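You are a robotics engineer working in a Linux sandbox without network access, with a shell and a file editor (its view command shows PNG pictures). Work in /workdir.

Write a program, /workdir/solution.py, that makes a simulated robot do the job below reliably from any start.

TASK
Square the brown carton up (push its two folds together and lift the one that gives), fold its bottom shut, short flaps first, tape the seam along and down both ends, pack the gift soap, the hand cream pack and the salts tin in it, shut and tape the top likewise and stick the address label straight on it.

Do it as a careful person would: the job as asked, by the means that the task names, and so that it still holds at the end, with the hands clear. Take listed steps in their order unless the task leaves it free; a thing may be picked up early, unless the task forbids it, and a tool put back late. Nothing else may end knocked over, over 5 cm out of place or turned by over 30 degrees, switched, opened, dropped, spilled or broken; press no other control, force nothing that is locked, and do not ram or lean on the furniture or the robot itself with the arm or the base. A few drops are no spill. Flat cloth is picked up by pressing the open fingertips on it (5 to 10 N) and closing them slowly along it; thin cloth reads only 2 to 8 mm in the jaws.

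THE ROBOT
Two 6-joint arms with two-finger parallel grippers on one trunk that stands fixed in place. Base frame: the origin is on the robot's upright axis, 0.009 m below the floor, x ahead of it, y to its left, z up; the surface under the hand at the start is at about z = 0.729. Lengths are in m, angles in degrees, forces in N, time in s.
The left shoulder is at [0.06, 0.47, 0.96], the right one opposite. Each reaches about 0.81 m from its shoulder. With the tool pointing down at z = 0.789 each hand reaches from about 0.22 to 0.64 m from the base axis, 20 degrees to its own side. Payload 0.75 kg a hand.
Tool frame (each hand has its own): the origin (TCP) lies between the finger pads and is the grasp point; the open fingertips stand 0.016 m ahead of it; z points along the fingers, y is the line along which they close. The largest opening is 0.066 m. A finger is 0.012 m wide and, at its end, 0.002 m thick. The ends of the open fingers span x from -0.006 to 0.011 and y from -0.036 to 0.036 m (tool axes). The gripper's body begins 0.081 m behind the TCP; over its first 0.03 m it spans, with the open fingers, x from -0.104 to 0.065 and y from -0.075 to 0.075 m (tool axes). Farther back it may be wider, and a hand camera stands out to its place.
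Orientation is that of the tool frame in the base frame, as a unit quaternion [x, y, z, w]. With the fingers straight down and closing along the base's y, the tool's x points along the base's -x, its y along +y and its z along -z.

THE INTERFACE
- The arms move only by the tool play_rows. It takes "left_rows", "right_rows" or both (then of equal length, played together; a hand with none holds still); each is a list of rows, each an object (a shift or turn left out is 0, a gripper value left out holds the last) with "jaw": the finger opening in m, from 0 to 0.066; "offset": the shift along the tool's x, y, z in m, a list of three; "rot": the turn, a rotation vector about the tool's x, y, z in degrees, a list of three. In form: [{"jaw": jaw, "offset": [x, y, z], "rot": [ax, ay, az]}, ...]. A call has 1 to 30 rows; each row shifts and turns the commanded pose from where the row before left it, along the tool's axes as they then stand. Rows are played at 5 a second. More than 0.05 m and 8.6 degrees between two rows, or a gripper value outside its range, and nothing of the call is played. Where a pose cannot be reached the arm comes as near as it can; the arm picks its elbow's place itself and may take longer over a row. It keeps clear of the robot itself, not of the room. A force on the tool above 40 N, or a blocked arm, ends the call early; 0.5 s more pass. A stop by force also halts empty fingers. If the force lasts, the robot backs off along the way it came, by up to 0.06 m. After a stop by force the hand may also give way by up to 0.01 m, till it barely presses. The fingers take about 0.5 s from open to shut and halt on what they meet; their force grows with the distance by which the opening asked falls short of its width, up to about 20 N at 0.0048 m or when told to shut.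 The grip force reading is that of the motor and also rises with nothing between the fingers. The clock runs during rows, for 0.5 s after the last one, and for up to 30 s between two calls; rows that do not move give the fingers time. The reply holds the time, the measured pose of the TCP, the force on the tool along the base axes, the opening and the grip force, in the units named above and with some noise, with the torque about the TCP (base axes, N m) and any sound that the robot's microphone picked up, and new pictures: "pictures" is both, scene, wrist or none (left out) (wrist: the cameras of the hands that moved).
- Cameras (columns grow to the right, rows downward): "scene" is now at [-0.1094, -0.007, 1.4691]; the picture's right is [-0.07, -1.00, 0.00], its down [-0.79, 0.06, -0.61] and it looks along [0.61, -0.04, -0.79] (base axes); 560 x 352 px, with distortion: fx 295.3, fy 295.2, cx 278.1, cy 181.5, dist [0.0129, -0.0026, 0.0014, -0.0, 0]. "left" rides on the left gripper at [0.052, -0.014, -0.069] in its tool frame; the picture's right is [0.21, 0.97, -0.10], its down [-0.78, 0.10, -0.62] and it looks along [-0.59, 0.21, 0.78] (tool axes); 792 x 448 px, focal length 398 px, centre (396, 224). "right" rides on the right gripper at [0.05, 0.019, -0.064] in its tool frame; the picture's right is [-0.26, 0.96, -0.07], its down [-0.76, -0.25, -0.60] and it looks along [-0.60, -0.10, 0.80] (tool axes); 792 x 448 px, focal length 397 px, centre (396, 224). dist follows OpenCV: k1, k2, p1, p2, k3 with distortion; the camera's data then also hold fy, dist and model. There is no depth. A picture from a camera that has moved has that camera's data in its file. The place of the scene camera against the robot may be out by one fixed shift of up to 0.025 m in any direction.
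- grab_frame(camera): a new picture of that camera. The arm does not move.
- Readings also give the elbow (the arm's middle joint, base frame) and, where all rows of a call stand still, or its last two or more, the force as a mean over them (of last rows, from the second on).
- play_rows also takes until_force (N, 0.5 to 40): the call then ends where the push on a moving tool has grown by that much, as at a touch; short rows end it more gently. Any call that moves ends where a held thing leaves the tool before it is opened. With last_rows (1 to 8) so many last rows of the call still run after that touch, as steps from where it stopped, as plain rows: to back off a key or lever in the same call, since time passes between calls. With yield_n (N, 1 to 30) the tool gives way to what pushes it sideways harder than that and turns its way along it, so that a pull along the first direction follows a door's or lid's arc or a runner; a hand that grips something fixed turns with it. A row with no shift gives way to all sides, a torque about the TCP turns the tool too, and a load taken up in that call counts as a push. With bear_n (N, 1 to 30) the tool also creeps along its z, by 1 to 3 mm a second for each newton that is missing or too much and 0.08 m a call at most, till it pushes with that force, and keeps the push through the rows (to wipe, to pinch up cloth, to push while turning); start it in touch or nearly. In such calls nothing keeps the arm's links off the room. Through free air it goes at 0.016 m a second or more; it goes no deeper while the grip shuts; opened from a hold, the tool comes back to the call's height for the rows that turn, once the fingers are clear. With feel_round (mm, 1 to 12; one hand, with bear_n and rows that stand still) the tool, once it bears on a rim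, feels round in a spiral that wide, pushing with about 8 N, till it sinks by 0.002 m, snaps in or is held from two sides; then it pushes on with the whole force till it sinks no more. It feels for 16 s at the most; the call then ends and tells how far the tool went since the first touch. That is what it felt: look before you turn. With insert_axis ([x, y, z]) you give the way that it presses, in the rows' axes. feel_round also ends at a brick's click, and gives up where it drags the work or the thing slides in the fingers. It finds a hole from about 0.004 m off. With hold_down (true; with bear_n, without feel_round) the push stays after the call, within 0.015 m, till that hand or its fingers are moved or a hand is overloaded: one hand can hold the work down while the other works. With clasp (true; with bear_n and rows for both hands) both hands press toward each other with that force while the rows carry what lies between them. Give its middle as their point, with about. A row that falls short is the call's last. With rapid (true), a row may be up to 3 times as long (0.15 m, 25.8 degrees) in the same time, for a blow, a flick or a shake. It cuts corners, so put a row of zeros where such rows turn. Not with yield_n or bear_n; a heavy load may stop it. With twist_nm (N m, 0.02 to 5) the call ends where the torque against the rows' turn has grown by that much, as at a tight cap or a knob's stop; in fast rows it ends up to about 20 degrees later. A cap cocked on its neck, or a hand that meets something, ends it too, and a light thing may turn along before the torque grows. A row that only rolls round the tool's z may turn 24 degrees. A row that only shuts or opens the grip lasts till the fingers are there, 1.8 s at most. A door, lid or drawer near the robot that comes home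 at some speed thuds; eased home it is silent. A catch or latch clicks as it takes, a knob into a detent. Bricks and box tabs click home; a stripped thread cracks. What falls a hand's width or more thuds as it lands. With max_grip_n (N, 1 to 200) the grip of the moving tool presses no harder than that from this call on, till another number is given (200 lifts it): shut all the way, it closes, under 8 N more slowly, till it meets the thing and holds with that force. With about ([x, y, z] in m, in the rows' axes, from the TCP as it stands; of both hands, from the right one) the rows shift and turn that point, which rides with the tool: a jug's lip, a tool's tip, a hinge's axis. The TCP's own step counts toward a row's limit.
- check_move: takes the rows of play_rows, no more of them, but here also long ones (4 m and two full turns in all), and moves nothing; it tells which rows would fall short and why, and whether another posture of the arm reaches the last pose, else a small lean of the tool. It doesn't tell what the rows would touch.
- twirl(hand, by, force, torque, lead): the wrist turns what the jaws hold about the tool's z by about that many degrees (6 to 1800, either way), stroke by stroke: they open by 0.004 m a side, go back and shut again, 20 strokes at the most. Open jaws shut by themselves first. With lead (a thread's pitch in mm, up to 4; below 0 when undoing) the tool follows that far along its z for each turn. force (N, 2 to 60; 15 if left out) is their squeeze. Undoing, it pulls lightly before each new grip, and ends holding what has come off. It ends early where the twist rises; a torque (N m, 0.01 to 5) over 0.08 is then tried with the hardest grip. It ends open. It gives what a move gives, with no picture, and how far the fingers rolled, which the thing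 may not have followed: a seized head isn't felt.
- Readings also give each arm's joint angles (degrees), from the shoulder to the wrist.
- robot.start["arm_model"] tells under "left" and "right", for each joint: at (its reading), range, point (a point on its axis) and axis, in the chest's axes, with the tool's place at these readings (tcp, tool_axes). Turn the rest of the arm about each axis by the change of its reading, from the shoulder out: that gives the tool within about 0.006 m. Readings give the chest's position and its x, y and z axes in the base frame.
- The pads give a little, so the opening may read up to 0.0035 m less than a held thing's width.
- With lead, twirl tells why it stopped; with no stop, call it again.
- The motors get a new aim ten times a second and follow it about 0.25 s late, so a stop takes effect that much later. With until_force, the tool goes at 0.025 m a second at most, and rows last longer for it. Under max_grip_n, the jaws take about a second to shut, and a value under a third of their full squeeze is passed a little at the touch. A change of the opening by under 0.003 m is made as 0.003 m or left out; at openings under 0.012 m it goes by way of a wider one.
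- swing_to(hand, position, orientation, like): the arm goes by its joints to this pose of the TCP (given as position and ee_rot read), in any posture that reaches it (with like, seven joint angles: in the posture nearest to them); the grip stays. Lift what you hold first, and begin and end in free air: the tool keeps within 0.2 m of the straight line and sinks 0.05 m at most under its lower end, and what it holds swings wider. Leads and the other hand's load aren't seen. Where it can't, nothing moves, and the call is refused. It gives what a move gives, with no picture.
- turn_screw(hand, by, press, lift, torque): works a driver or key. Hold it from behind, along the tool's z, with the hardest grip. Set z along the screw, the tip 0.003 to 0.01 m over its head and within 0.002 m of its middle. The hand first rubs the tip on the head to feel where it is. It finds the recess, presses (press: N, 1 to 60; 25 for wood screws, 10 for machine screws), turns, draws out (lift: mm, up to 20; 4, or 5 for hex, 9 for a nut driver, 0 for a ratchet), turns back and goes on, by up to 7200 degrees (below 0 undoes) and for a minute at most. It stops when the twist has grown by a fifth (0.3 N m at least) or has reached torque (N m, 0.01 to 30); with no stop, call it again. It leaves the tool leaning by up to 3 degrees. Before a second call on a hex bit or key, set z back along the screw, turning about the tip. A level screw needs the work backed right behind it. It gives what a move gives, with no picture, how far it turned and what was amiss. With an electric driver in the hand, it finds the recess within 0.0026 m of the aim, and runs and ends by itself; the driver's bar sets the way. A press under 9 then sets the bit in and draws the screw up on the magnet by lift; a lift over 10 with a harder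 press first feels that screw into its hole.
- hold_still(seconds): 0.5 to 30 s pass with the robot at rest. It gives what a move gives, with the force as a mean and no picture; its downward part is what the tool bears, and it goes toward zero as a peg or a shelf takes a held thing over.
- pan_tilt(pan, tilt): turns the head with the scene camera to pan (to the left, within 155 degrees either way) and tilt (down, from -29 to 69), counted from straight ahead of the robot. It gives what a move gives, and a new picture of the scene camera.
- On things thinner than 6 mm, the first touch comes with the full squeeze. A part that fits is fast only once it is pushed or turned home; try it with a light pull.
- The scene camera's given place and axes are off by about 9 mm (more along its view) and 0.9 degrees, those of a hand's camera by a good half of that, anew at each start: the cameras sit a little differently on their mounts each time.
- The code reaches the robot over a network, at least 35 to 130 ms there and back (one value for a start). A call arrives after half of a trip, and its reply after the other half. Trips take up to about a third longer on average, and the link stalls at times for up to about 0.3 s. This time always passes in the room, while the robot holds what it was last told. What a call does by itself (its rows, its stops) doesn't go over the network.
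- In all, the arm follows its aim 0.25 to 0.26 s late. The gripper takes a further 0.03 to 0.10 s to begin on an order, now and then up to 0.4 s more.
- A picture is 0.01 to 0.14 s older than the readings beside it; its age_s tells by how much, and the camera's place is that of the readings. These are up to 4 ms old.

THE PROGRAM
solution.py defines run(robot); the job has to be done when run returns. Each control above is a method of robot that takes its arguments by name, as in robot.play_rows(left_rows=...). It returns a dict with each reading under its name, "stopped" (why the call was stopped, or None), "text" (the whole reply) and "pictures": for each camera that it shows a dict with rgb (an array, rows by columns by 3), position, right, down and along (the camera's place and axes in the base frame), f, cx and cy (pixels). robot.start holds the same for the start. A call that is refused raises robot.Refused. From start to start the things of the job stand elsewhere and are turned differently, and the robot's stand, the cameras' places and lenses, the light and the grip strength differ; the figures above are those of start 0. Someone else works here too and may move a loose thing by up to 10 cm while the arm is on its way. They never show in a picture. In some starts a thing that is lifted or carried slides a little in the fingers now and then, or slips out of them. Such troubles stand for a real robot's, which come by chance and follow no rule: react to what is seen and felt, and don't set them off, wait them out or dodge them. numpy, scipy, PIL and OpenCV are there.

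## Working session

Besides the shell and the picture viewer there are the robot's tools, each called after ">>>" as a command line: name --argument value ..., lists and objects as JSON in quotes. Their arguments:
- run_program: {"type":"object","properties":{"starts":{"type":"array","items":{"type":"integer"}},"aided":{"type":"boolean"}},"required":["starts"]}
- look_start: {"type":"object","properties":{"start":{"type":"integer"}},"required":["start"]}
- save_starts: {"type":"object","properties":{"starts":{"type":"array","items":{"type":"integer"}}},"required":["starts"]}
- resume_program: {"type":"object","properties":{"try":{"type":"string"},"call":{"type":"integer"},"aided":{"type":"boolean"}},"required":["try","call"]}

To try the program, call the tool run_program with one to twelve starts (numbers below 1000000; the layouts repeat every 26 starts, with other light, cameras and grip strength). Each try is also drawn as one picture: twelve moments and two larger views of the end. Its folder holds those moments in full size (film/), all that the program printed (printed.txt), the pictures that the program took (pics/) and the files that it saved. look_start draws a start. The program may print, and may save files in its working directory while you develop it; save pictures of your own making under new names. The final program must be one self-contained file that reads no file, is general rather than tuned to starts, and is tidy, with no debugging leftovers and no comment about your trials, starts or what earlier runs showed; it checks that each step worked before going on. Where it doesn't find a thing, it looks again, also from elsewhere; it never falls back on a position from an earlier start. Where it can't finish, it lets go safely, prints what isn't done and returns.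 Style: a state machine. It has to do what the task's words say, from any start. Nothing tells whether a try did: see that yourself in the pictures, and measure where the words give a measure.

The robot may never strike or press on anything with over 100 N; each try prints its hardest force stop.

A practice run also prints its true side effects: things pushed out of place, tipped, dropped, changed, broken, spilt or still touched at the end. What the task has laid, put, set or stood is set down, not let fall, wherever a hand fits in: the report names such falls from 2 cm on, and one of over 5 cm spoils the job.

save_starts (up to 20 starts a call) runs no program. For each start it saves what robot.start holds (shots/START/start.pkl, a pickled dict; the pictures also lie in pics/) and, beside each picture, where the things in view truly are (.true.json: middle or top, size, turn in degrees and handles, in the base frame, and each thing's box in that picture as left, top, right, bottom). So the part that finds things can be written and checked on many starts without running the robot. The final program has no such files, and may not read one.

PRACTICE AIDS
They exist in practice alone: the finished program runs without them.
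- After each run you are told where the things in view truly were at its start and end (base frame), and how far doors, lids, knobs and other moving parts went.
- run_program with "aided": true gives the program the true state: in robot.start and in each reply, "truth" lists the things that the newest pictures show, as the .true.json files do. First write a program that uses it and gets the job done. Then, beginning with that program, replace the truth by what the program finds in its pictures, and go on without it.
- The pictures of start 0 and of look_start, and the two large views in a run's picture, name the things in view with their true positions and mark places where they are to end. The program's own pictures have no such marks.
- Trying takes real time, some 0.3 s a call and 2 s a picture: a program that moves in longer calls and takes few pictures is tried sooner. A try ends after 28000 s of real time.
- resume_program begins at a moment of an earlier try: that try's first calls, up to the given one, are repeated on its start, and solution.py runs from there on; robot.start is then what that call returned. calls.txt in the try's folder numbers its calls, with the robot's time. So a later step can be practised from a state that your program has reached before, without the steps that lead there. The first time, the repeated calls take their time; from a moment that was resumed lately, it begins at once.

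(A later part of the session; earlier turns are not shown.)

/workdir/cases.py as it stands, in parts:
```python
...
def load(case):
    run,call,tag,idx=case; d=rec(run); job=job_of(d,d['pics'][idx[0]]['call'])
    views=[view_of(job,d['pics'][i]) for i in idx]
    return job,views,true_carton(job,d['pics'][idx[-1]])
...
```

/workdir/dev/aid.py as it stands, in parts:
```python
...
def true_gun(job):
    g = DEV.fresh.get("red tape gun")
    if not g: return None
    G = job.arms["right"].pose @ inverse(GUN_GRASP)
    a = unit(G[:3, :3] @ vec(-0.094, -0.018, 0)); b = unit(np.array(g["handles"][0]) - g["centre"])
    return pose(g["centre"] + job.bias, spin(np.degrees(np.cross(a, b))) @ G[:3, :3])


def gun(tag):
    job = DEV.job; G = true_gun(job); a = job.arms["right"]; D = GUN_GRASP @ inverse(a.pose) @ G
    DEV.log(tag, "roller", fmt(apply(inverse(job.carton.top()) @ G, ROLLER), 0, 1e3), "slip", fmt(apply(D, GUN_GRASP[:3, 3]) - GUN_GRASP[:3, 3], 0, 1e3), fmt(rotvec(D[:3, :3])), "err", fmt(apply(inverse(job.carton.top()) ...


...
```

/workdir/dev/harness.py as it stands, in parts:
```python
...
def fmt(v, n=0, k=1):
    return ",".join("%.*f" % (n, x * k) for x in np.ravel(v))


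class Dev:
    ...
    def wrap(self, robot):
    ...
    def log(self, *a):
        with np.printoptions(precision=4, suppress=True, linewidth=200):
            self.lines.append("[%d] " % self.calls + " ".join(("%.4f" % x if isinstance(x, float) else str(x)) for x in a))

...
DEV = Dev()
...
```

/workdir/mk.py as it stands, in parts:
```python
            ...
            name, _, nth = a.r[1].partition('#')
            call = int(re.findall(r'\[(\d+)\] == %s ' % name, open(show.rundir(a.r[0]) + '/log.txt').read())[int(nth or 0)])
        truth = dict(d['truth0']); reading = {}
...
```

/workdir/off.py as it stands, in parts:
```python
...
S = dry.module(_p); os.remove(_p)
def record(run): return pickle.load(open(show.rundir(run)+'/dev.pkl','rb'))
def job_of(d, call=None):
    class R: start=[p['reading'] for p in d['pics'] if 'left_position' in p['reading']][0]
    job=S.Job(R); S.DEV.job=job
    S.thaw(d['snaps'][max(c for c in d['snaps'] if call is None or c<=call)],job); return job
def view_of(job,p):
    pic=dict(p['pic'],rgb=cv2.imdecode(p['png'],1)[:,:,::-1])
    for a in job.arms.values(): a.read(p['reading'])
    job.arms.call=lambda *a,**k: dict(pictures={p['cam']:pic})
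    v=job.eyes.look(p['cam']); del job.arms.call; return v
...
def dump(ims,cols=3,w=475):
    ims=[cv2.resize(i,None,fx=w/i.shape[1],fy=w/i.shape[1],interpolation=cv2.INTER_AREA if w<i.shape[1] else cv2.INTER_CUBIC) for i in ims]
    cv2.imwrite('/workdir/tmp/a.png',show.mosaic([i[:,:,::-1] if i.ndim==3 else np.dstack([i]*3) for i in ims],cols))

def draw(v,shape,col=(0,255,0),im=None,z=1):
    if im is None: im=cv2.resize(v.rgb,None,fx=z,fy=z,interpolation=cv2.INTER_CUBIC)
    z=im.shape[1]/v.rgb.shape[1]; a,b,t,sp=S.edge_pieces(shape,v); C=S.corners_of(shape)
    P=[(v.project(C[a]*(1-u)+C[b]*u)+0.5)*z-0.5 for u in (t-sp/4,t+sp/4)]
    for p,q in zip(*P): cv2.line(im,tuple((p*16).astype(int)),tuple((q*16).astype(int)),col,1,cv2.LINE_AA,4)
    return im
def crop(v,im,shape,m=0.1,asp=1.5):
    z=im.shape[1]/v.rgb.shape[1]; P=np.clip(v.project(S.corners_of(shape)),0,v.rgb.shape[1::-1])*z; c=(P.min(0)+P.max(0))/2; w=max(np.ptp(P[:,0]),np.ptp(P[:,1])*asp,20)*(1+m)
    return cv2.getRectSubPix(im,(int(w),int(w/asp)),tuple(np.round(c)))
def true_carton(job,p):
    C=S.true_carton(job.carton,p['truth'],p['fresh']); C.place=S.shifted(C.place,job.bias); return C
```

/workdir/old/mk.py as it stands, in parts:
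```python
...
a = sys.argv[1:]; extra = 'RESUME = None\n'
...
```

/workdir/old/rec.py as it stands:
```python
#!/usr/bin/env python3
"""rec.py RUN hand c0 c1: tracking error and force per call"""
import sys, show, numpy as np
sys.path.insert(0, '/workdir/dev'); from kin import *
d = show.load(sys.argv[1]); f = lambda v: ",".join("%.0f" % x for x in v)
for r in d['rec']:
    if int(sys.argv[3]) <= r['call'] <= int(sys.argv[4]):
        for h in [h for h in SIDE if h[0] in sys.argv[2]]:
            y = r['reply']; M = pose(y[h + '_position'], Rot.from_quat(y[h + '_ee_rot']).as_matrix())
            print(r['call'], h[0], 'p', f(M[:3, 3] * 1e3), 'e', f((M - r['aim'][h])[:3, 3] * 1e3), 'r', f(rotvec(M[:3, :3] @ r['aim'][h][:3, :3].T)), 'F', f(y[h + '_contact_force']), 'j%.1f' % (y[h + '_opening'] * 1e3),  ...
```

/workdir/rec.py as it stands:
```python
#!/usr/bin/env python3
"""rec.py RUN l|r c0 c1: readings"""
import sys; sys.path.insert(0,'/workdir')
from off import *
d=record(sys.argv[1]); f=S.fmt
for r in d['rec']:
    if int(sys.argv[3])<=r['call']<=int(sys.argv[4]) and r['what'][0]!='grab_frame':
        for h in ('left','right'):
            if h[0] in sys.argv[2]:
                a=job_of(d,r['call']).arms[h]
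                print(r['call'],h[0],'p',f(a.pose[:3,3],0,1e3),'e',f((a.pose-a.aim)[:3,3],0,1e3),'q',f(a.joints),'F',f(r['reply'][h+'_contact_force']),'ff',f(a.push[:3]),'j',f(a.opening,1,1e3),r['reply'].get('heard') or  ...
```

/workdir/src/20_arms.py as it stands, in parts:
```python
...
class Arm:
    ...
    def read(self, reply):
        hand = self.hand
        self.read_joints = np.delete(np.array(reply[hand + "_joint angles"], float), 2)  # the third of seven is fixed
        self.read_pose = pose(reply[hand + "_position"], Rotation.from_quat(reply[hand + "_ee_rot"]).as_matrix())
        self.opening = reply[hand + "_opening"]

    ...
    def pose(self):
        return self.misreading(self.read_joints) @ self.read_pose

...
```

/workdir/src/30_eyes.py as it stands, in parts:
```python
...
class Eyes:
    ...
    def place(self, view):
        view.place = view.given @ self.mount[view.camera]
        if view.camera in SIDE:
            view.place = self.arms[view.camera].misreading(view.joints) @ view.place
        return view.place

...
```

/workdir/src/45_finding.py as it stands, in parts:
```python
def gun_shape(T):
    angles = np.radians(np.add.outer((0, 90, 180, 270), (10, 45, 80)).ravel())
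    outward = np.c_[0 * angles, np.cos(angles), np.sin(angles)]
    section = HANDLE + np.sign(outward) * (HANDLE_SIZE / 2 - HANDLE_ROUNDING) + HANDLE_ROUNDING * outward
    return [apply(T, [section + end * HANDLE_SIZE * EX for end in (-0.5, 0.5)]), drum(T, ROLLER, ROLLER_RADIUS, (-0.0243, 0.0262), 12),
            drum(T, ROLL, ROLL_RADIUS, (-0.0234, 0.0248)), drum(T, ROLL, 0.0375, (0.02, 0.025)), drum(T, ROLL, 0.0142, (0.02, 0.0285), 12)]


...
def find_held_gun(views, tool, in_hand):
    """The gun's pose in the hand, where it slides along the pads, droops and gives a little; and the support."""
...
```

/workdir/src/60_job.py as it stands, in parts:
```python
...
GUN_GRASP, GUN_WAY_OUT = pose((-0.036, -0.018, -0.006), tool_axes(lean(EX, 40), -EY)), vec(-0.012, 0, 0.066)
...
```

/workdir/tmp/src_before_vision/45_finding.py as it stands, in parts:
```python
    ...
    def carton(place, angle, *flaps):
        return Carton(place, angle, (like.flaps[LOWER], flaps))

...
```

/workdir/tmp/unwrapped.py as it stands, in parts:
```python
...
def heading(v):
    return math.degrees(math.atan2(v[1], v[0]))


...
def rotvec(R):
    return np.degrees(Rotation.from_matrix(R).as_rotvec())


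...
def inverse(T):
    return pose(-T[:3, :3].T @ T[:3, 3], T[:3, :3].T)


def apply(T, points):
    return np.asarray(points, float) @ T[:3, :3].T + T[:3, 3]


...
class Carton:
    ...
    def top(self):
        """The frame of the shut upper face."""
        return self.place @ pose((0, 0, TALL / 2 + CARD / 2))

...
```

View /workdir/tmp/a.png

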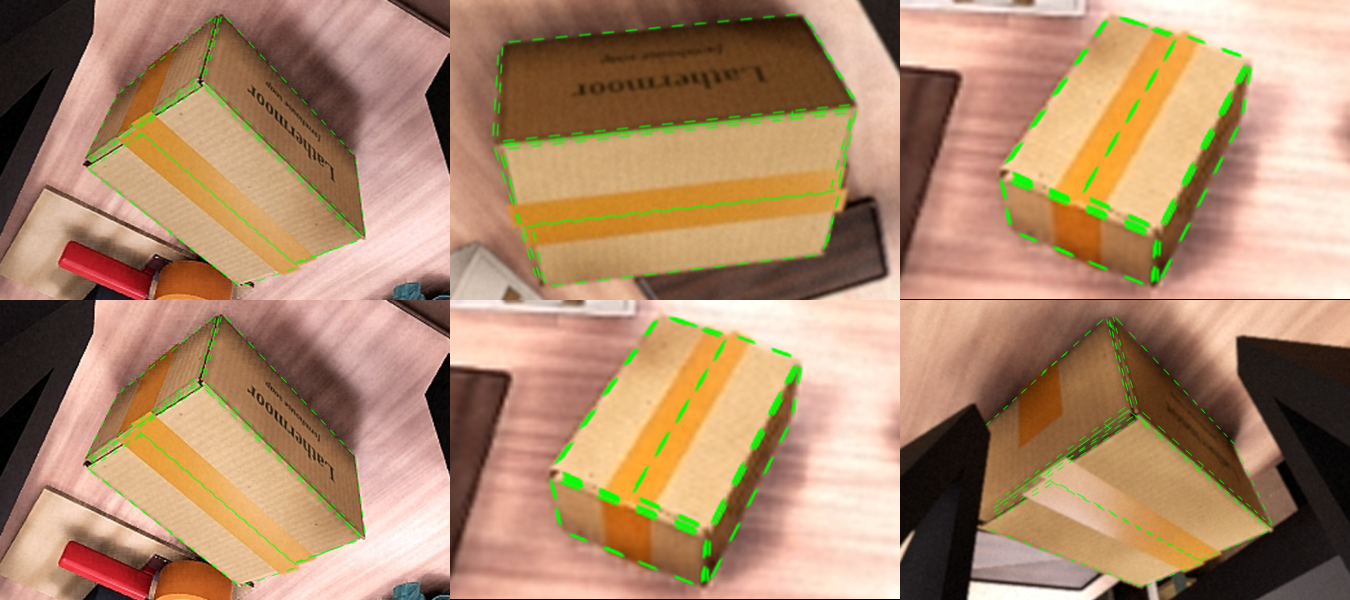

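```bash
cd /workdir; grep -n -A22 'def gun' dev/aid.py | head -60; ./rec.py 91:127 r 568 612 | cut -c1-120;  echo; ./rec.py 90:127 r 578 622 | cut -c1-120
```

```text
52:def gun(tag):
53-    job = DEV.job; G = true_gun(job); a = job.arms["right"]; D = GUN_GRASP @ inverse(a.pose) @ G
54-    DEV.log(tag, "roller", fmt(apply(inverse(job.carton.top()) @ G, ROLLER), 0, 1e3), "slip", fmt(apply(D, GUN_GRASP[:3, 3]) - GUN_GRASP[:3, 3], 0, 1e3), fmt(rotvec(D[:3, :3])), "err", fmt(apply(inverse(job.carton.top()) @ a.pose @ DEV.keep["held"][0], ROLLER) - apply(inverse(job.carton.top()) @ G, ROLLER), 0, 1e3), "%.2f" % DEV.keep["held"][1], "j%.1f" % (a.opening * 1e3), job.arms.heard.replace("rip", "r").replace(", ", "")); job.arms.heard = ""
55-
56-
57-def good(name, tag):
58-    job = DEV.job; DEV.snap("left", tag); t = tr(name); a = job.arms["left"]; c = t["centre"] + job.bias
59-    DEV.log(name[:5], tag, "hand", fmt(apply(inverse(a.pose), c), 0, 1e3), "box", fmt(apply(inverse(job.carton.place), c)[:2], 0, 1e3), "foot %.0f" % (1e3 * (t["foot_top_z"][0] + job.bias[2] - job.table)), "tilt", t.get("tilt"), "j%.1f" % (a.opening * 1e3))
60-
61-
62-def label(tag):
63-    job = DEV.job; DEV.snap("scene", tag); t = tr("address label"); top = job.carton.top()
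64-    DEV.log(tag, fmt(apply(inverse(top), t["centre"] + job.bias), 0, 1e3), "yaw %.0f" % wrap(t["yaw"] + 90 - heading(top[:, 0]), 180), "tilt", t.get("tilt"), "z", fmt(t["foot_top_z"] + job.bias[2] - top[2, 3], 0, 1e3), describe(true_carton(job.carton))[:17])
65-    for h in SIDE: DEV.snap(h, tag)
66-
67-
68-def gauge():
69-    job = DEV.job; DEV.snap("scene"); job.bias = job.carton.middle - true_carton(job.carton).middle
70-
71-
72-def found(name, place, support, size=None):
73-    t = tr(name)
74-    DEV.log("found", name[-9:], fmt(place[:3, 3] - t["centre"] - DEV.job.bias, 0, 1e3), "%.0f" % wrap(heading(place[:, 0]) - t.get("yaw", 0), 90), "%.2f" % support, fmt(size - t["size"], 0, 1e3) if size is not None else "")
569 r p 383,-333,971 e 1,-2,-3 q 38,-14,132,-44,42,-105 F 5,2,-12 ff 0,0,4 j 21.9  
570 r p 295,-182,1056 e 0,1,-2 q 53,-22,122,-8,38,-12 F 1,4,-10 ff 0,0,4 j 21.9  
573 r p 533,-78,982 e 0,1,5 q 36,29,72,17,42,-39 F 1,0,2 ff 0,0,4 j 21.9  
574 r p 527,-74,972 e 1,1,1 q 37,29,74,17,41,-39 F 13,8,-3 ff 0,0,4 j 21.9  
577 r p 522,-73,962 e 1,1,-3 q 37,29,76,18,39,-39 F 16,12,-5 ff 0,0,4 j 21.9  
580 r p 522,-73,961 e 1,1,-7 q 37,29,76,17,39,-39 F 14,11,-7 ff 0,0,4 j 21.9  
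583 r p 522,-73,964 e 1,1,-7 q 37,29,75,17,40,-39 F 2,3,-11 ff 0,0,4 j 21.9  
586 r p 516,-67,967 e -1,4,-5 q 38,29,75,17,40,-38 F 15,8,-10 ff -4,2,4 j 22.2  
589 r p 510,-64,961 e -6,8,-8 q 38,28,76,18,39,-37 F 20,12,-7 ff -5,3,4 j 22.8  
592 r p 509,-64,958 e -8,8,-7 q 38,28,77,18,38,-37 F 12,5,-2 ff -5,3,4 j 22.8  
595 r p 509,-63,970 e -8,9,-7 q 38,28,75,18,41,-37 F 8,3,-12 ff -5,3,6 j 23.1 rip 
598 r p 508,-64,981 e -8,9,-7 q 38,27,74,17,43,-36 F 8,2,-13 ff -5,3,6 j 23.1  
601 r p 508,-63,989 e -8,10,-7 q 38,27,73,17,44,-36 F 7,2,-13 ff -5,3,6 j 23.1  
604 r p 521,-75,1017 e 2,0,-9 q 37,27,69,14,48,-35 F 4,2,-12 ff 0,0,4 j 21.9  
607 r p 497,-57,1019 e 2,2,-7 q 40,25,71,13,47,-32 F 20,15,-3 ff 0,0,4 j 21.9  
610 r p 495,-59,1012 e -2,2,-7 q 40,25,72,14,46,-33 F -0,0,3 ff -0,0,-4 j 21.9  

578 r p 375,-329,774 e -3,0,-1 q 41,22,142,-110,32,-24 F 6,6,-14 ff 0,0,4 j 21.9  
579 r p 375,-329,972 e -3,1,-2 q 40,-15,132,-44,44,-103 F 3,2,-13 ff 0,0,4 j 21.9  
582 r p 375,-330,973 e -2,-1,-1 q 40,-15,132,-45,44,-103 F 2,0,-10 ff 0,0,4 j 21.9  
583 r p 293,-187,1059 e -0,1,-1 q 53,-23,122,-6,40,-13 F 2,3,-12 ff 0,0,4 j 21.9  
586 r p 530,-82,985 e -1,-0,4 q 36,28,73,17,42,-40 F 2,1,2 ff 0,0,4 j 21.9  
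587 r p 524,-78,974 e -1,1,-0 q 37,28,75,17,40,-39 F 15,11,-3 ff 0,0,4 j 21.9  
590 r p 521,-77,967 e -1,0,-1 q 37,28,76,17,39,-39 F 15,10,-4 ff 0,0,4 j 21.9  
593 r p 514,-73,963 e -3,2,-7 q 38,28,77,17,39,-38 F 20,12,-6 ff -4,2,4 j 22.2  
596 r p 507,-67,964 e -10,7,-8 q 38,28,77,18,40,-38 F 6,2,-12 ff -5,3,4 j 22.8 rip 
599 r p 507,-66,961 e -10,8,-6 q 38,28,77,19,39,-38 F 11,4,-0 ff -5,3,4 j 23.1 rip 
602 r p 505,-67,974 e -11,9,-6 q 38,27,76,18,41,-37 F 7,3,-12 ff -5,3,6 j 23.1 rip 
605 r p 506,-66,984 e -10,10,-6 q 38,27,75,17,42,-36 F 6,1,-12 ff -5,3,6 j 23.1  
608 r p 505,-67,994 e -11,10,-6 q 38,26,74,17,44,-36 F 7,2,-13 ff -5,3,6 j 23.1 rip 
611 r p 517,-79,1019 e -2,0,-9 q 37,25,70,14,48,-35 F 3,3,-11 ff 0,0,4 j 21.9 rip 
614 r p 497,-61,1023 e -0,1,-7 q 40,24,71,13,48,-33 F 20,16,-2 ff 0,0,4 j 21.9  
617 r p 494,-63,1015 e -5,1,-6 q 40,25,72,14,48,-33 F -8,-7,-2 ff -0,0,-4 j 21.9  
620 r p 480,-53,1015 e -1,-1,-7 q 42,23,74,12,46,-30 F 14,10,4 ff -0,0,-4 j 21.9 rip 
```

```bash
cd /workdir && sed -n 1,51p dev/aid.py | cut -c1-260; ./df find_held_gun gun_shape
```

```text
# ---------------- truth in place of perception
def tr(name):
    return DEV.truth.get(name) or DEV.truth.get("brown carton " + name)


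def true_carton(like, truth=None, fresh=None):
    truth = truth or DEV.truth; fresh = {k: truth[k] for k in (fresh or DEV.fresh)}
    if sum("wall" in k for k in fresh) == 0: fresh = truth
    g = lambda n: fresh.get("brown carton " + n)
    a = np.mean([180 - g(n)["now"] if n == "back wall" else g(n)["now"] for n in ("left wall", "right wall", "back wall") if g(n)])
    M = Carton(np.eye(4), a); c = M.corners(); P, Q = [], []
    for side, (n, corner) in enumerate((("left", 1), ("back", 2), ("right", 3), ("front", None))):
        w = g(n + " wall") or (fresh.get("brown carton") if n == "front" else None)
        if w:
            P.append((c[side] + c[(side + 1) % 4]) / 2 - CARD / 2 * M.hinge(side)[:3, 0]); Q.append(w["centre"])
            if corner:
                for e in (-0.1, 0.1):
                    P.append(c[corner] + e * EZ); Q.append(np.array(w["pivot"]) - e * np.array(w["axis"]))
    P, Q = np.array(P), np.array(Q); R = Rotation.align_vectors(Q - Q.mean(0), P - P.mean(0))[0].as_matrix()
    M.place = pose(Q.mean(0) - R @ P.mean(0), R)
    options = [Carton(M.place @ pose(R=F), b) for F, b in ((np.eye(3), a), (turn(EZ, 180), a), (turn(EX, 180), 180 - a), (turn(EY, 180), 180 - a))]
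    C = max(options, key=lambda C: np.trace(C.place[:3, :3].T @ like.place[:3, :3])) if like else options[0]
    for side, n in enumerate(("left", "back", "right", "front")):
        for end, e in enumerate(("bottom", "top")):
            f = truth.get("brown carton %s %s flap" % (n, e))
            if f:
                k = min(itertools.product(range(2), range(4)), key=lambda k: np.linalg.norm((C.hinge(k[1], k[0]) - M.hinge(side, end))[:3, 3]))
                C.flaps[k] = f["now"]
    return C


def describe(C):
    z = C.place[:3, 2]; tilt = math.degrees(math.acos(min(1, np.abs(C.place[2, :3]).max())))
    return "%s y%.0f t%.0f a%.0f" % (fmt(C.middle, 0, 1e3), heading(C.place[:, 0]), tilt, C.angle) + (" FLNR " + fmt(C.flaps[UPPER]) if np.abs(C.flaps[UPPER]).max() > 3 else "")


def st(tag):
    DEV.snap("scene", tag)
    DEV.log(tag, describe(true_carton(DEV.job.carton)))


def true_gun(job):
    g = DEV.fresh.get("red tape gun")
    if not g: return None
    G = job.arms["right"].pose @ inverse(GUN_GRASP)
    a = unit(G[:3, :3] @ vec(-0.094, -0.018, 0)); b = unit(np.array(g["handles"][0]) - g["centre"])
    return pose(g["centre"] + job.bias, spin(np.degrees(np.cross(a, b))) @ G[:3, :3])


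def find_held_gun(views, tool, in_hand):
    """The gun's pose in the hand, where it slides along the pads, droops and gives a little; and the support."""
    grip, before = GUN_GRASP[:3, 3], GUN_GRASP @ in_hand
    held = lambda x: inverse(GUN_GRASP) @ placed(grip + x[:3], spin(x[3:]), grip)
    fit = lambda guess: fit_shape(views, lambda x: gun_shape(tool @ held(x)), guess, (0.0025, 0.001, 0.0025, 1, 2.5, 3.5), (1, 0.35, 0.12, 0.04))
    best = fit(np.r_[apply(before, grip) - grip, rotvec(before[:3, :3])] * (1, 0.5, 1, 0.5, 1, 0.7))
    if best[1] < 0.62:
        guesses = itertools.product((-0.01, 0, 0.01), [0], (0, -0.011, -0.022, -0.032), [0], (0, 11, 23), [0])
        other = max(map(fit, guesses), key=lambda found: found[1])
        best = other if other[1] > best[1] + 0.05 else best
    return held(best[0]), best[1]
def gun_shape(T):
    angles = np.radians(np.add.outer((0, 90, 180, 270), (10, 45, 80)).ravel())
    outward = np.c_[0 * angles, np.cos(angles), np.sin(angles)]
    section = HANDLE + np.sign(outward) * (HANDLE_SIZE / 2 - HANDLE_ROUNDING) + HANDLE_ROUNDING * outward
    return [apply(T, [section + end * HANDLE_SIZE * EX for end in (-0.5, 0.5)]), drum(T, ROLLER, ROLLER_RADIUS, (-0.0243, 0.0262), 12),
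            drum(T, ROLL, ROLL_RADIUS, (-0.0234, 0.0248)), drum(T, ROLL, 0.0375, (0.02, 0.025)), drum(T, ROLL, 0.0142, (0.02, 0.0285), 12)]
```

```bash
cd /workdir && cat > fw.py <<'P'
"""fw.py RUN...: roller (by vision) during the far-wall contact of each taping pass"""
from off import *
import glob,re
for run in sys.argv[1:]:
  for dn in sorted(glob.glob('runs/0%s_start%s'%((run.split(':')+['*'])[0],(run.split(':')+['*'])[1]))):
    d=pickle.load(open(dn+'/dev.pkl','rb')); L=open(dn+'/log.txt').read().split('\n')
    T=[int(re.match(r'\[(\d+)',l).group(1)) for l in L if '== tape' in l]
    B=[(int(re.match(r'\[(\d+)',l).group(1)),l.split()[-1]) for l in L if ' bare ' in l]
    R={r['call']:r for r in d['rec']}
    for t in T:
        o=[]; P=[p for p in d['pics'] if t+5<p['call']<t+60 and p['tag']=='tape']
        for p,q in zip(P,P[1:]):
            if p['cam']!='right' or q['cam']!='scene': continue
            job=job_of(d,p['call']); a=job.arms['right']; top=job.carton.top()
            f=top[:3,:3].T@(a.push[:3]-3.5*S.EZ)
            vs=[view_of(job,p),view_of(job,q)]
            for v in vs: v.hidden[:]=0
            held,s=S.find_held_gun(vs,a.pose,job.gun_in_hand)
            r=S.apply(S.inverse(top)@a.pose@held,S.ROLLER)-(S.LONG/2+S.CARD+S.ROLLER_RADIUS)*S.EX
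            o.append((round(-f[0]),'%s%s'%(S.fmt(r[::2],0,1e3),'r' if 'rip' in str(R[p['call']-1]['reply'].get('heard')) else '')))
            if f[2]>1: break
        k=min([i for i,x in enumerate(o) if x[0]>0],default=1)
        print(dn[5:].replace('_start',':'),t,[b for c,b in B if c>t][:1],' '.join('%d:%s'%x for x in o[max(k-1,0):]))
P
./py fw.py 91 90:116 90:118 90:12* 2>&1 | cut -c1-150
```

```text
091:106 231 ['0.0000'] 0:6,-34 4:2,-34r 6:0,-34 6:1,-36 6:-0,-39r 6:1,-32r
091:106 562 ['0.0000'] 0:4,-35 4:2,-33r 6:1,-34 6:1,-39r 6:1,-30r
091:117 219 ['0.0000'] 0:7,-33 4:1,-33 6:-0,-34r 6:-0,-39r 6:-0,-28r
091:117 547 ['0.0000'] 0:7,-31 4:2,-34 6:2,-35 6:-1,-39r 6:1,-28r
091:119 222 ['0.0000'] 0:5,-35 4:-1,-32 6:0,-34r 6:-1,-40r 6:-2,-27r
091:119 545 ['0.0000'] 0:3,-34 4:-2,-32 6:-0,-33r 6:1,-39r 6:-1,-30r
091:120 222 ['0.0000'] 0:5,-29 4:-0,-36 6:-1,-37r 6:2,-40 6:-1,-40 6:-6,-29r
091:120 565 ['0.0000'] 0:6,-30 4:0,-36 6:2,-36r 6:1,-37 6:1,-32r
091:127 233 ['0.0000'] 0:6,-36 4:1,-33 6:-1,-34 6:-4,-39 6:-2,-28r
091:127 568 ['0.0300'] 0:5,-34 4:1,-31 6:1,-37 6:1,-41 6:1,-28r
091:127 712 ['0.0300'] 0:7,-29 4:2,-31 6:2,-38 6:-3,-40 6:-3,-27r
091:127 862 ['0.0300'] 0:6,-35 4:1,-33 6:-2,-33 6:-2,-39 6:1,-30r
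091:58 220 ['0.0000'] 0:7,-35 4:2,-33 6:-6,-31 6:-1,-42r 6:-5,-28r
091:58 568 ['0.0000'] 0:8,-32 4:1,-36r 6:-0,-35 6:-0,-34 6:-4,-36 6:-0,-40r 6:-0,-40
090:116 219 ['0.0000'] 0:5,-34 4:-0,-33 6:0,-34r 6:0,-41r 6:-0,-27r
090:116 546 ['0.0000'] 0:5,-34 4:3,-39 6:3,-38r 6:-1,-38r 6:-3,-26r
090:118 219 ['0.0000'] 0:8,-34 4:-5,-33 6:-5,-34r 6:-6,-40r 6:-7,-28r
090:118 543 ['0.0000'] 0:5,-35 4:0,-36 6:1,-36r 6:-1,-37 6:2,-41 6:-3,-30r
090:120 223 ['0.0000'] 0:7,-33 4:1,-33 6:3,-38r 6:2,-38 6:2,-32r
090:120 577 ['0.0000'] 0:7,-32 4:2,-38r 6:2,-38 6:2,-37r 6:3,-32
090:121 222 ['0.0000'] 0:4,-35 4:1,-33 6:1,-33r 6:-4,-38r 6:-1,-30r
090:121 554 ['0.0000'] 0:6,-36 4:-3,-37 6:-5,-36r 6:-4,-37 6:-3,-42r 6:-4,-29r
090:122 221 ['0.0000'] 0:6,-35 4:-0,-33 6:0,-33r 6:1,-41r 6:0,-27r
090:122 541 ['0.0000'] 0:6,-35 4:1,-35 6:0,-36r 6:1,-39r 6:0,-27r
090:123 230 ['0.0000'] 0:3,-32 4:1,-33 6:2,-35r 6:-1,-40r 6:1,-29r
090:123 572 ['0.0000'] 0:6,-32 4:0,-33r 6:-3,-33 6:2,-38 6:2,-32r
090:124 219 ['0.0000'] 0:6,-30 4:1,-38 6:0,-39 6:1,-40r 6:0,-26r
090:124 567 ['0.0000'] 0:4,-35 4:1,-32 6:-1,-32 6:-0,-42r 6:1,-29r
090:125 219 ['0.0000'] 0:6,-34 4:2,-33 6:3,-34r 6:3,-42r 6:2,-26r
090:125 548 ['0.0000'] 0:7,-29 4:3,-40 6:-1,-39r 6:2,-39 6:-0,-26r
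090:126 220 ['0.0000'] 0:6,-35 4:2,-35 6:3,-36r 6:3,-38r 6:2,-30r
090:126 539 ['0.0000'] 0:5,-33 4:2,-37 6:1,-38r 6:1,-37r 6:1,-40r 6:1,-29r
090:127 234 ['0.0000'] 0:5,-32 4:-3,-32 6:-3,-34 6:1,-43r 6:-6,-25r
090:127 581 ['0.0000'] 0:6,-33 4:0,-38 6:0,-37r 6:0,-40r 6:1,-28r
```

```bash
cd /workdir && ./lg 91:127 120 'heard|bare|==.*tape' | head -20; ./py - <<'P' 2>&1 | cut -c1-170
from off import *
def table(run,c0,c1):
    d=record(run); R={r['call']:r for r in d['rec']}
    P=[p for p in d['pics'] if c0<p['call']<c1]
    for p,q in zip(P,P[1:]):
        if p['cam']!='right' or q['cam']!='scene': continue
        job=job_of(d,p['call']); job.bias=np.zeros(3); a=job.arms['right']; top=job.carton.top()
        vs=[view_of(job,p),view_of(job,q)]
        for v in vs: v.hidden[:]=0
        held,s=S.find_held_gun(vs,a.pose,job.gun_in_hand)
        w=(S.LONG/2+S.CARD+S.ROLLER_RADIUS)*S.EX
        r=S.apply(S.inverse(top)@a.pose@held,S.ROLLER)-w
        S.DEV.fresh={k:q['truth'][k] for k in q['fresh']}; S.DEV.truth=q['truth']
        C=S.true_carton(job.carton); G=S.true_gun(job)
        print(p['call']-1,'est',S.fmt(r,0,1e3),'%.2f'%s,'true',S.fmt(S.apply(S.inverse(C.top())@G,S.ROLLER)-w,0,1e3),'carton moved',S.fmt(S.apply(S.inverse(top),C.top()[:3,3]),0,1e3),'%.1f'%S.wrap(S.heading(C.place[:,0])-S.heading(top[:,0])),'a%.0f'%C.angle,'j%.1f'%(a.opening*1e3),R[p['call']-1]['reply'].get('heard'),'%.1f'%R[p['call']-1]['reply']['right_gripper_force'])
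    print()
table('91:127',573,622); table('91:127',238,275); table('91:117',550,585)
P
```

```text
233 == tape t=412
327 heard snap
346 == check_tape t=528
355 bare 0.0000
568 == tape t=962
613 heard snap, rip
659 heard snap
678 == check_tape t=1070
687 bare 0.0300
712 == tape t=1113
757 heard snap, rip
809 heard snap
828 == check_tape t=1223
837 bare 0.0300
862 == tape t=1267
901 heard snap, rip
950 heard snap
969 == check_tape t=1371
978 bare 0.0300
574 est 12,1,-26 0.71 true 12,-4,-26 carton moved -3,7,3 0.7 a87 j21.9 None 20.8
577 est 5,0,-36 0.70 true 4,-4,-37 carton moved -3,7,3 0.7 a87 j21.9 None 20.6
580 est 6,-0,-36 0.73 true 5,-4,-37 carton moved -3,7,3 0.7 a87 j21.9 None 21.0
583 est 5,-1,-34 0.71 true 3,-5,-35 carton moved -3,7,3 0.7 a87 j21.9 None 21.0
586 est 1,2,-31 0.70 true -1,-2,-33 carton moved -3,7,3 0.7 a87 j22.2 None 21.0
589 est 1,0,-37 0.73 true 1,-4,-38 carton moved -3,7,3 0.7 a87 j22.8 None 21.5
592 est 1,0,-41 0.70 true -2,-3,-42 carton moved -3,7,3 0.7 a87 j22.8 None 20.5
595 est 1,1,-28 0.73 true 1,-4,-29 carton moved -3,7,3 0.7 a87 j23.1 rip 21.3
598 est -3,0,-16 0.70 true 0,-3,-18 carton moved -3,7,3 0.7 a87 j23.1 None 20.9
601 est 1,1,-10 0.76 true -1,-2,-11 carton moved -3,7,3 0.7 a87 j23.1 None 20.7
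604 est 7,-6,19 0.71 true 6,-10,18 carton moved -3,7,3 0.7 a87 j21.9 None 21.0
607 est -24,0,20 0.73 true -25,-4,19 carton moved -3,7,3 0.7 a87 j21.9 None 20.5
610 est -28,-3,13 0.73 true -29,-6,13 carton moved -3,7,3 0.7 a87 j21.9 None 21.2
613 est -45,-1,13 0.74 true -47,-4,12 carton moved -3,7,3 0.7 a87 j21.9 snap, rip 21.5
616 est -92,-1,13 0.71 true -91,-4,12 carton moved -3,7,3 0.7 a87 j21.9 rip 20.3
619 est -136,1,14 0.70 true -136,-3,13 carton moved -3,7,3 0.7 a87 j21.9 rip, rip 21.2

239 est 12,0,-30 0.68 true 11,-1,-32 carton moved -1,7,3 0.4 a93 j21.9 None 20.9
242 est 6,-1,-36 0.68 true 4,-3,-38 carton moved -1,7,3 0.4 a93 j21.9 None 21.1
245 est 6,1,-36 0.66 true 6,-1,-36 carton moved -1,7,3 0.4 a93 j21.9 None 20.4
248 est 1,0,-33 0.70 true 1,-3,-34 carton moved -1,7,3 0.4 a93 j22.2 None 20.8
251 est -1,6,-34 0.62 true 0,2,-36 carton moved -1,7,3 0.4 a93 j23.1 None 21.1
254 est -4,1,-39 0.64 true 1,-4,-42 carton moved -2,7,3 0.6 a93 j23.1 None 21.5
257 est -2,0,-28 0.63 true -1,-2,-30 carton moved -2,6,3 0.7 a93 j23.1 rip 21.3
260 est 1,1,-17 0.71 true -0,-3,-18 carton moved -2,6,3 0.7 a93 j23.1 rip 20.9
263 est 1,-0,-9 0.70 true -1,-4,-10 carton moved -2,6,3 0.5 a93 j23.1 None 21.1
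266 est 3,-6,26 0.76 true 2,-9,25 carton moved -2,6,3 0.7 a93 j21.9 None 20.9
269 est -23,0,14 0.68 true -23,-2,13 carton moved -2,6,3 0.7 a93 j21.9 None 20.8
272 est -24,-0,16 0.70 true -25,-6,15 carton moved -2,6,3 0.7 a93 j21.9 None 21.3

553 est 9,-0,-23 0.71 true -126,-204,59 carton moved 5,1,1 -0.5 a88 j21.8 None 20.9
556 est 7,-0,-37 0.71 true -126,-204,59 carton moved 5,1,1 -0.5 a88 j21.8 None 21.6
559 est 4,-4,-38 0.67 true -126,-205,59 carton moved 5,1,1 -0.5 a88 j21.8 None 21.2
562 est 7,4,-31 0.70 true -126,-205,59 carton moved 5,1,1 -0.5 a88 j21.8 None 20.9
565 est 2,1,-34 0.71 true -126,-204,59 carton moved 5,1,1 -0.5 a88 j22.2 None 21.3
568 est 2,3,-35 0.69 true -126,-204,59 carton moved 5,1,1 -0.5 a88 j22.6 None 21.5
571 est -1,-1,-39 0.73 true -126,-204,59 carton moved 5,1,1 -0.5 a88 j23.0 rip 21.0
574 est 1,3,-28 0.68 true -126,-204,59 carton moved 5,1,1 -0.5 a88 j23.0 rip 21.2
577 est -1,-1,-16 0.70 true -126,-204,59 carton moved 5,1,1 -0.5 a88 j23.0 None 20.5
580 est 1,3,-11 0.71 true -126,-204,59 carton moved 5,1,1 -0.5 a88 j23.0 rip 21.7
```

```bash
cd /workdir && ./rec.py 91:58 r 672 698 | cut -c1-130; ./py - <<'P' 2>&1 | cut -c1-170
from off import *
d=record('91:58'); R={r['call']:r for r in d['rec']}
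P=[p for p in d['pics'] if 564<p['call']<692]; ims=[]
for p,q in zip(P,P[1:]):
    if p['cam']!='right' or q['cam']!='scene' or 575<p['call']<655: continue
    job=job_of(d,p['call']); job.bias=np.zeros(3); a=job.arms['right']
    vs=[view_of(job,p),view_of(job,q)]
    for v in vs: v.hidden[:]=0
    held,s=S.find_held_gun(vs,a.pose,job.gun_in_hand)
    S.DEV.fresh={k:q['truth'][k] for k in q['fresh']}; S.DEV.truth=q['truth']
    G=S.true_gun(job)
    f=lambda D:S.fmt(S.apply(D,S.GUN_GRASP[:3,3])-S.GUN_GRASP[:3,3],0,1e3)+' '+S.fmt(S.rotvec(D[:3,:3]))
    print(p['call'],'est',f(S.GUN_GRASP@held),'%.2f'%s,'true',f(S.GUN_GRASP@S.inverse(a.pose)@G) if G is not None else '', 'j%.1f'%(a.opening*1e3))
    if p['call']>672:
        for v in vs: ims.append(crop(v,draw(v,S.gun_shape(a.pose@held),z=2),S.gun_shape(a.pose@held)))
for c in (562,680,695): j=job_of(d,c); print(c,S.fmt(j.gun[:3,3],0,1e3),S.fmt(S.rotvec(j.gun[:3,:3])),j.table)
dump(ims,2,500)
P
```

```text
672 r p 122,-35,1031 e -2,-0,-1 q 104,8,105,-63,70,46 F -3,15,-6 ff 0,0,4 j 23.2  
673 r p 294,-184,1075 e 0,-1,-2 q 56,-23,122,-15,39,-9 F 1,2,-10 ff 0,0,4 j 22.3  
674 r p 414,-295,983 e -1,-0,1 q 34,-13,134,-53,19,-116 F -0,1,3 ff 0,0,4 j 22.1  
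677 r p 412,-294,830 e -2,1,-2 q 40,19,144,-138,42,-14 F 1,1,3 ff 0,0,4 j 22.1  
678 r p 410,-295,805 e -4,-0,-2 q 40,24,143,-142,45,-9 F -6,-4,5 ff 0,0,4 j 22.1  
679 r p 410,-294,786 e -4,1,0 q 40,29,143,-144,48,-6 F -5,-3,5 ff 0,0,4 j 22.1  
680 r p 410,-294,768 e -4,1,-0 q 40,33,141,-145,51,-3 F -5,-3,5 ff 0,0,4 j 22.1  
681 r p 411,-293,757 e -3,2,6 q 40,36,141,-146,53,-2 F 3,2,1 ff 0,0,4 j 22.1  
682 r p 411,-293,757 e 0,-0,-0 q 40,36,141,-146,53,-2 F 2,1,-0 ff 0,0,0 j 22.1  
683 r p 408,-296,948 e -3,-3,-9 q 39,-7,140,-94,26,-66 F -0,3,-13 ff 0,0,0 j 22.1  
684 r p 409,-294,959 e -2,-1,2 q 40,-9,139,-90,26,-71 F 4,1,-11 ff 0,0,0 j 22.1  
685 r p 408,-294,959 e -2,-2,-8 q 40,-9,139,-89,26,-71 F 2,1,-13 ff 0,0,0 j 22.1  
686 r p 408,-294,959 e -2,-2,-8 q 40,-9,139,-89,26,-71 F 1,2,-12 ff 0,0,0 j 22.1  
687 r p 408,-294,959 e -2,-2,-8 q 40,-9,139,-89,26,-71 F 2,2,-12 ff 0,0,0 j 22.1  
688 r p 414,-297,978 e 1,-2,-3 q 39,-10,137,-83,27,-78 F 2,0,-10 ff 0,0,4 j 22.1  
691 r p 415,-295,834 e 0,1,1 q 34,14,142,-141,27,-19 F -2,-2,3 ff 0,0,4 j 22.1  
692 r p 415,-296,808 e -0,-0,1 q 34,19,142,-146,30,-14 F -7,-4,4 ff 0,0,4 j 22.1  
693 r p 414,-296,790 e -1,1,2 q 35,23,141,-150,34,-9 F -6,-4,4 ff 0,0,4 j 22.1  
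694 r p 414,-295,770 e -1,1,0 q 34,28,141,-153,37,-6 F -6,-3,5 ff 0,0,4 j 22.0  
695 r p 417,-294,756 e 2,2,4 q 34,32,139,-154,40,-4 F -6,-3,8 ff 0,0,4 j 22.0  
696 r p 417,-294,756 e 2,2,4 q 34,32,139,-155,41,-4 F -3,-1,8 ff 0,0,0 j 22.0  
697 r p 417,-294,756 e 2,2,3 q 34,32,139,-155,41,-4 F 2,1,-1 ff 0,0,0 j 49.9  
698 r p 413,-296,980 e -2,0,-2 q 34,-12,133,-50,22,-115 F 2,2,-6 ff 0,0,0 j 49.9  
567 est 3,1,3 1,9,-1 0.58 true 2,-1,1 -2,9,-1 j22.0
571 est 4,1,3 1,9,-1 0.59 true 7,-2,3 -2,8,-1 j22.0
575 est 5,1,3 -1,10,-1 0.69 true 9,-1,4 -2,9,-0 j22.0
657 est 10,0,1 0,9,-7 0.61 true 10,-2,2 -1,6,-8 j23.6
660 est 10,0,1 1,8,-7 0.62 true 10,-3,3 -1,6,-8 j23.6
663 est 9,0,2 0,8,-7 0.70 true 9,-3,2 -1,6,-8 j23.6
666 est 9,-0,2 2,7,-7 0.72 true 9,-3,2 -1,6,-8 j23.6
669 est 9,1,2 0,9,-6 0.67 true 9,-1,2 -2,8,-7 j23.2
675 est 11,1,1 0,16,1 0.58 true 7,-0,0 -2,10,-3 j22.1
689 est 10,2,2 -1,8,-4 0.61 true 7,-1,-0 -2,9,-3 j22.1
562 457,-270,762 0,0,7 0.7272370958923947
680 457,-270,762 0,0,7 0.7272370958923947
695 457,-270,762 0,0,7 0.7272370958923947
```

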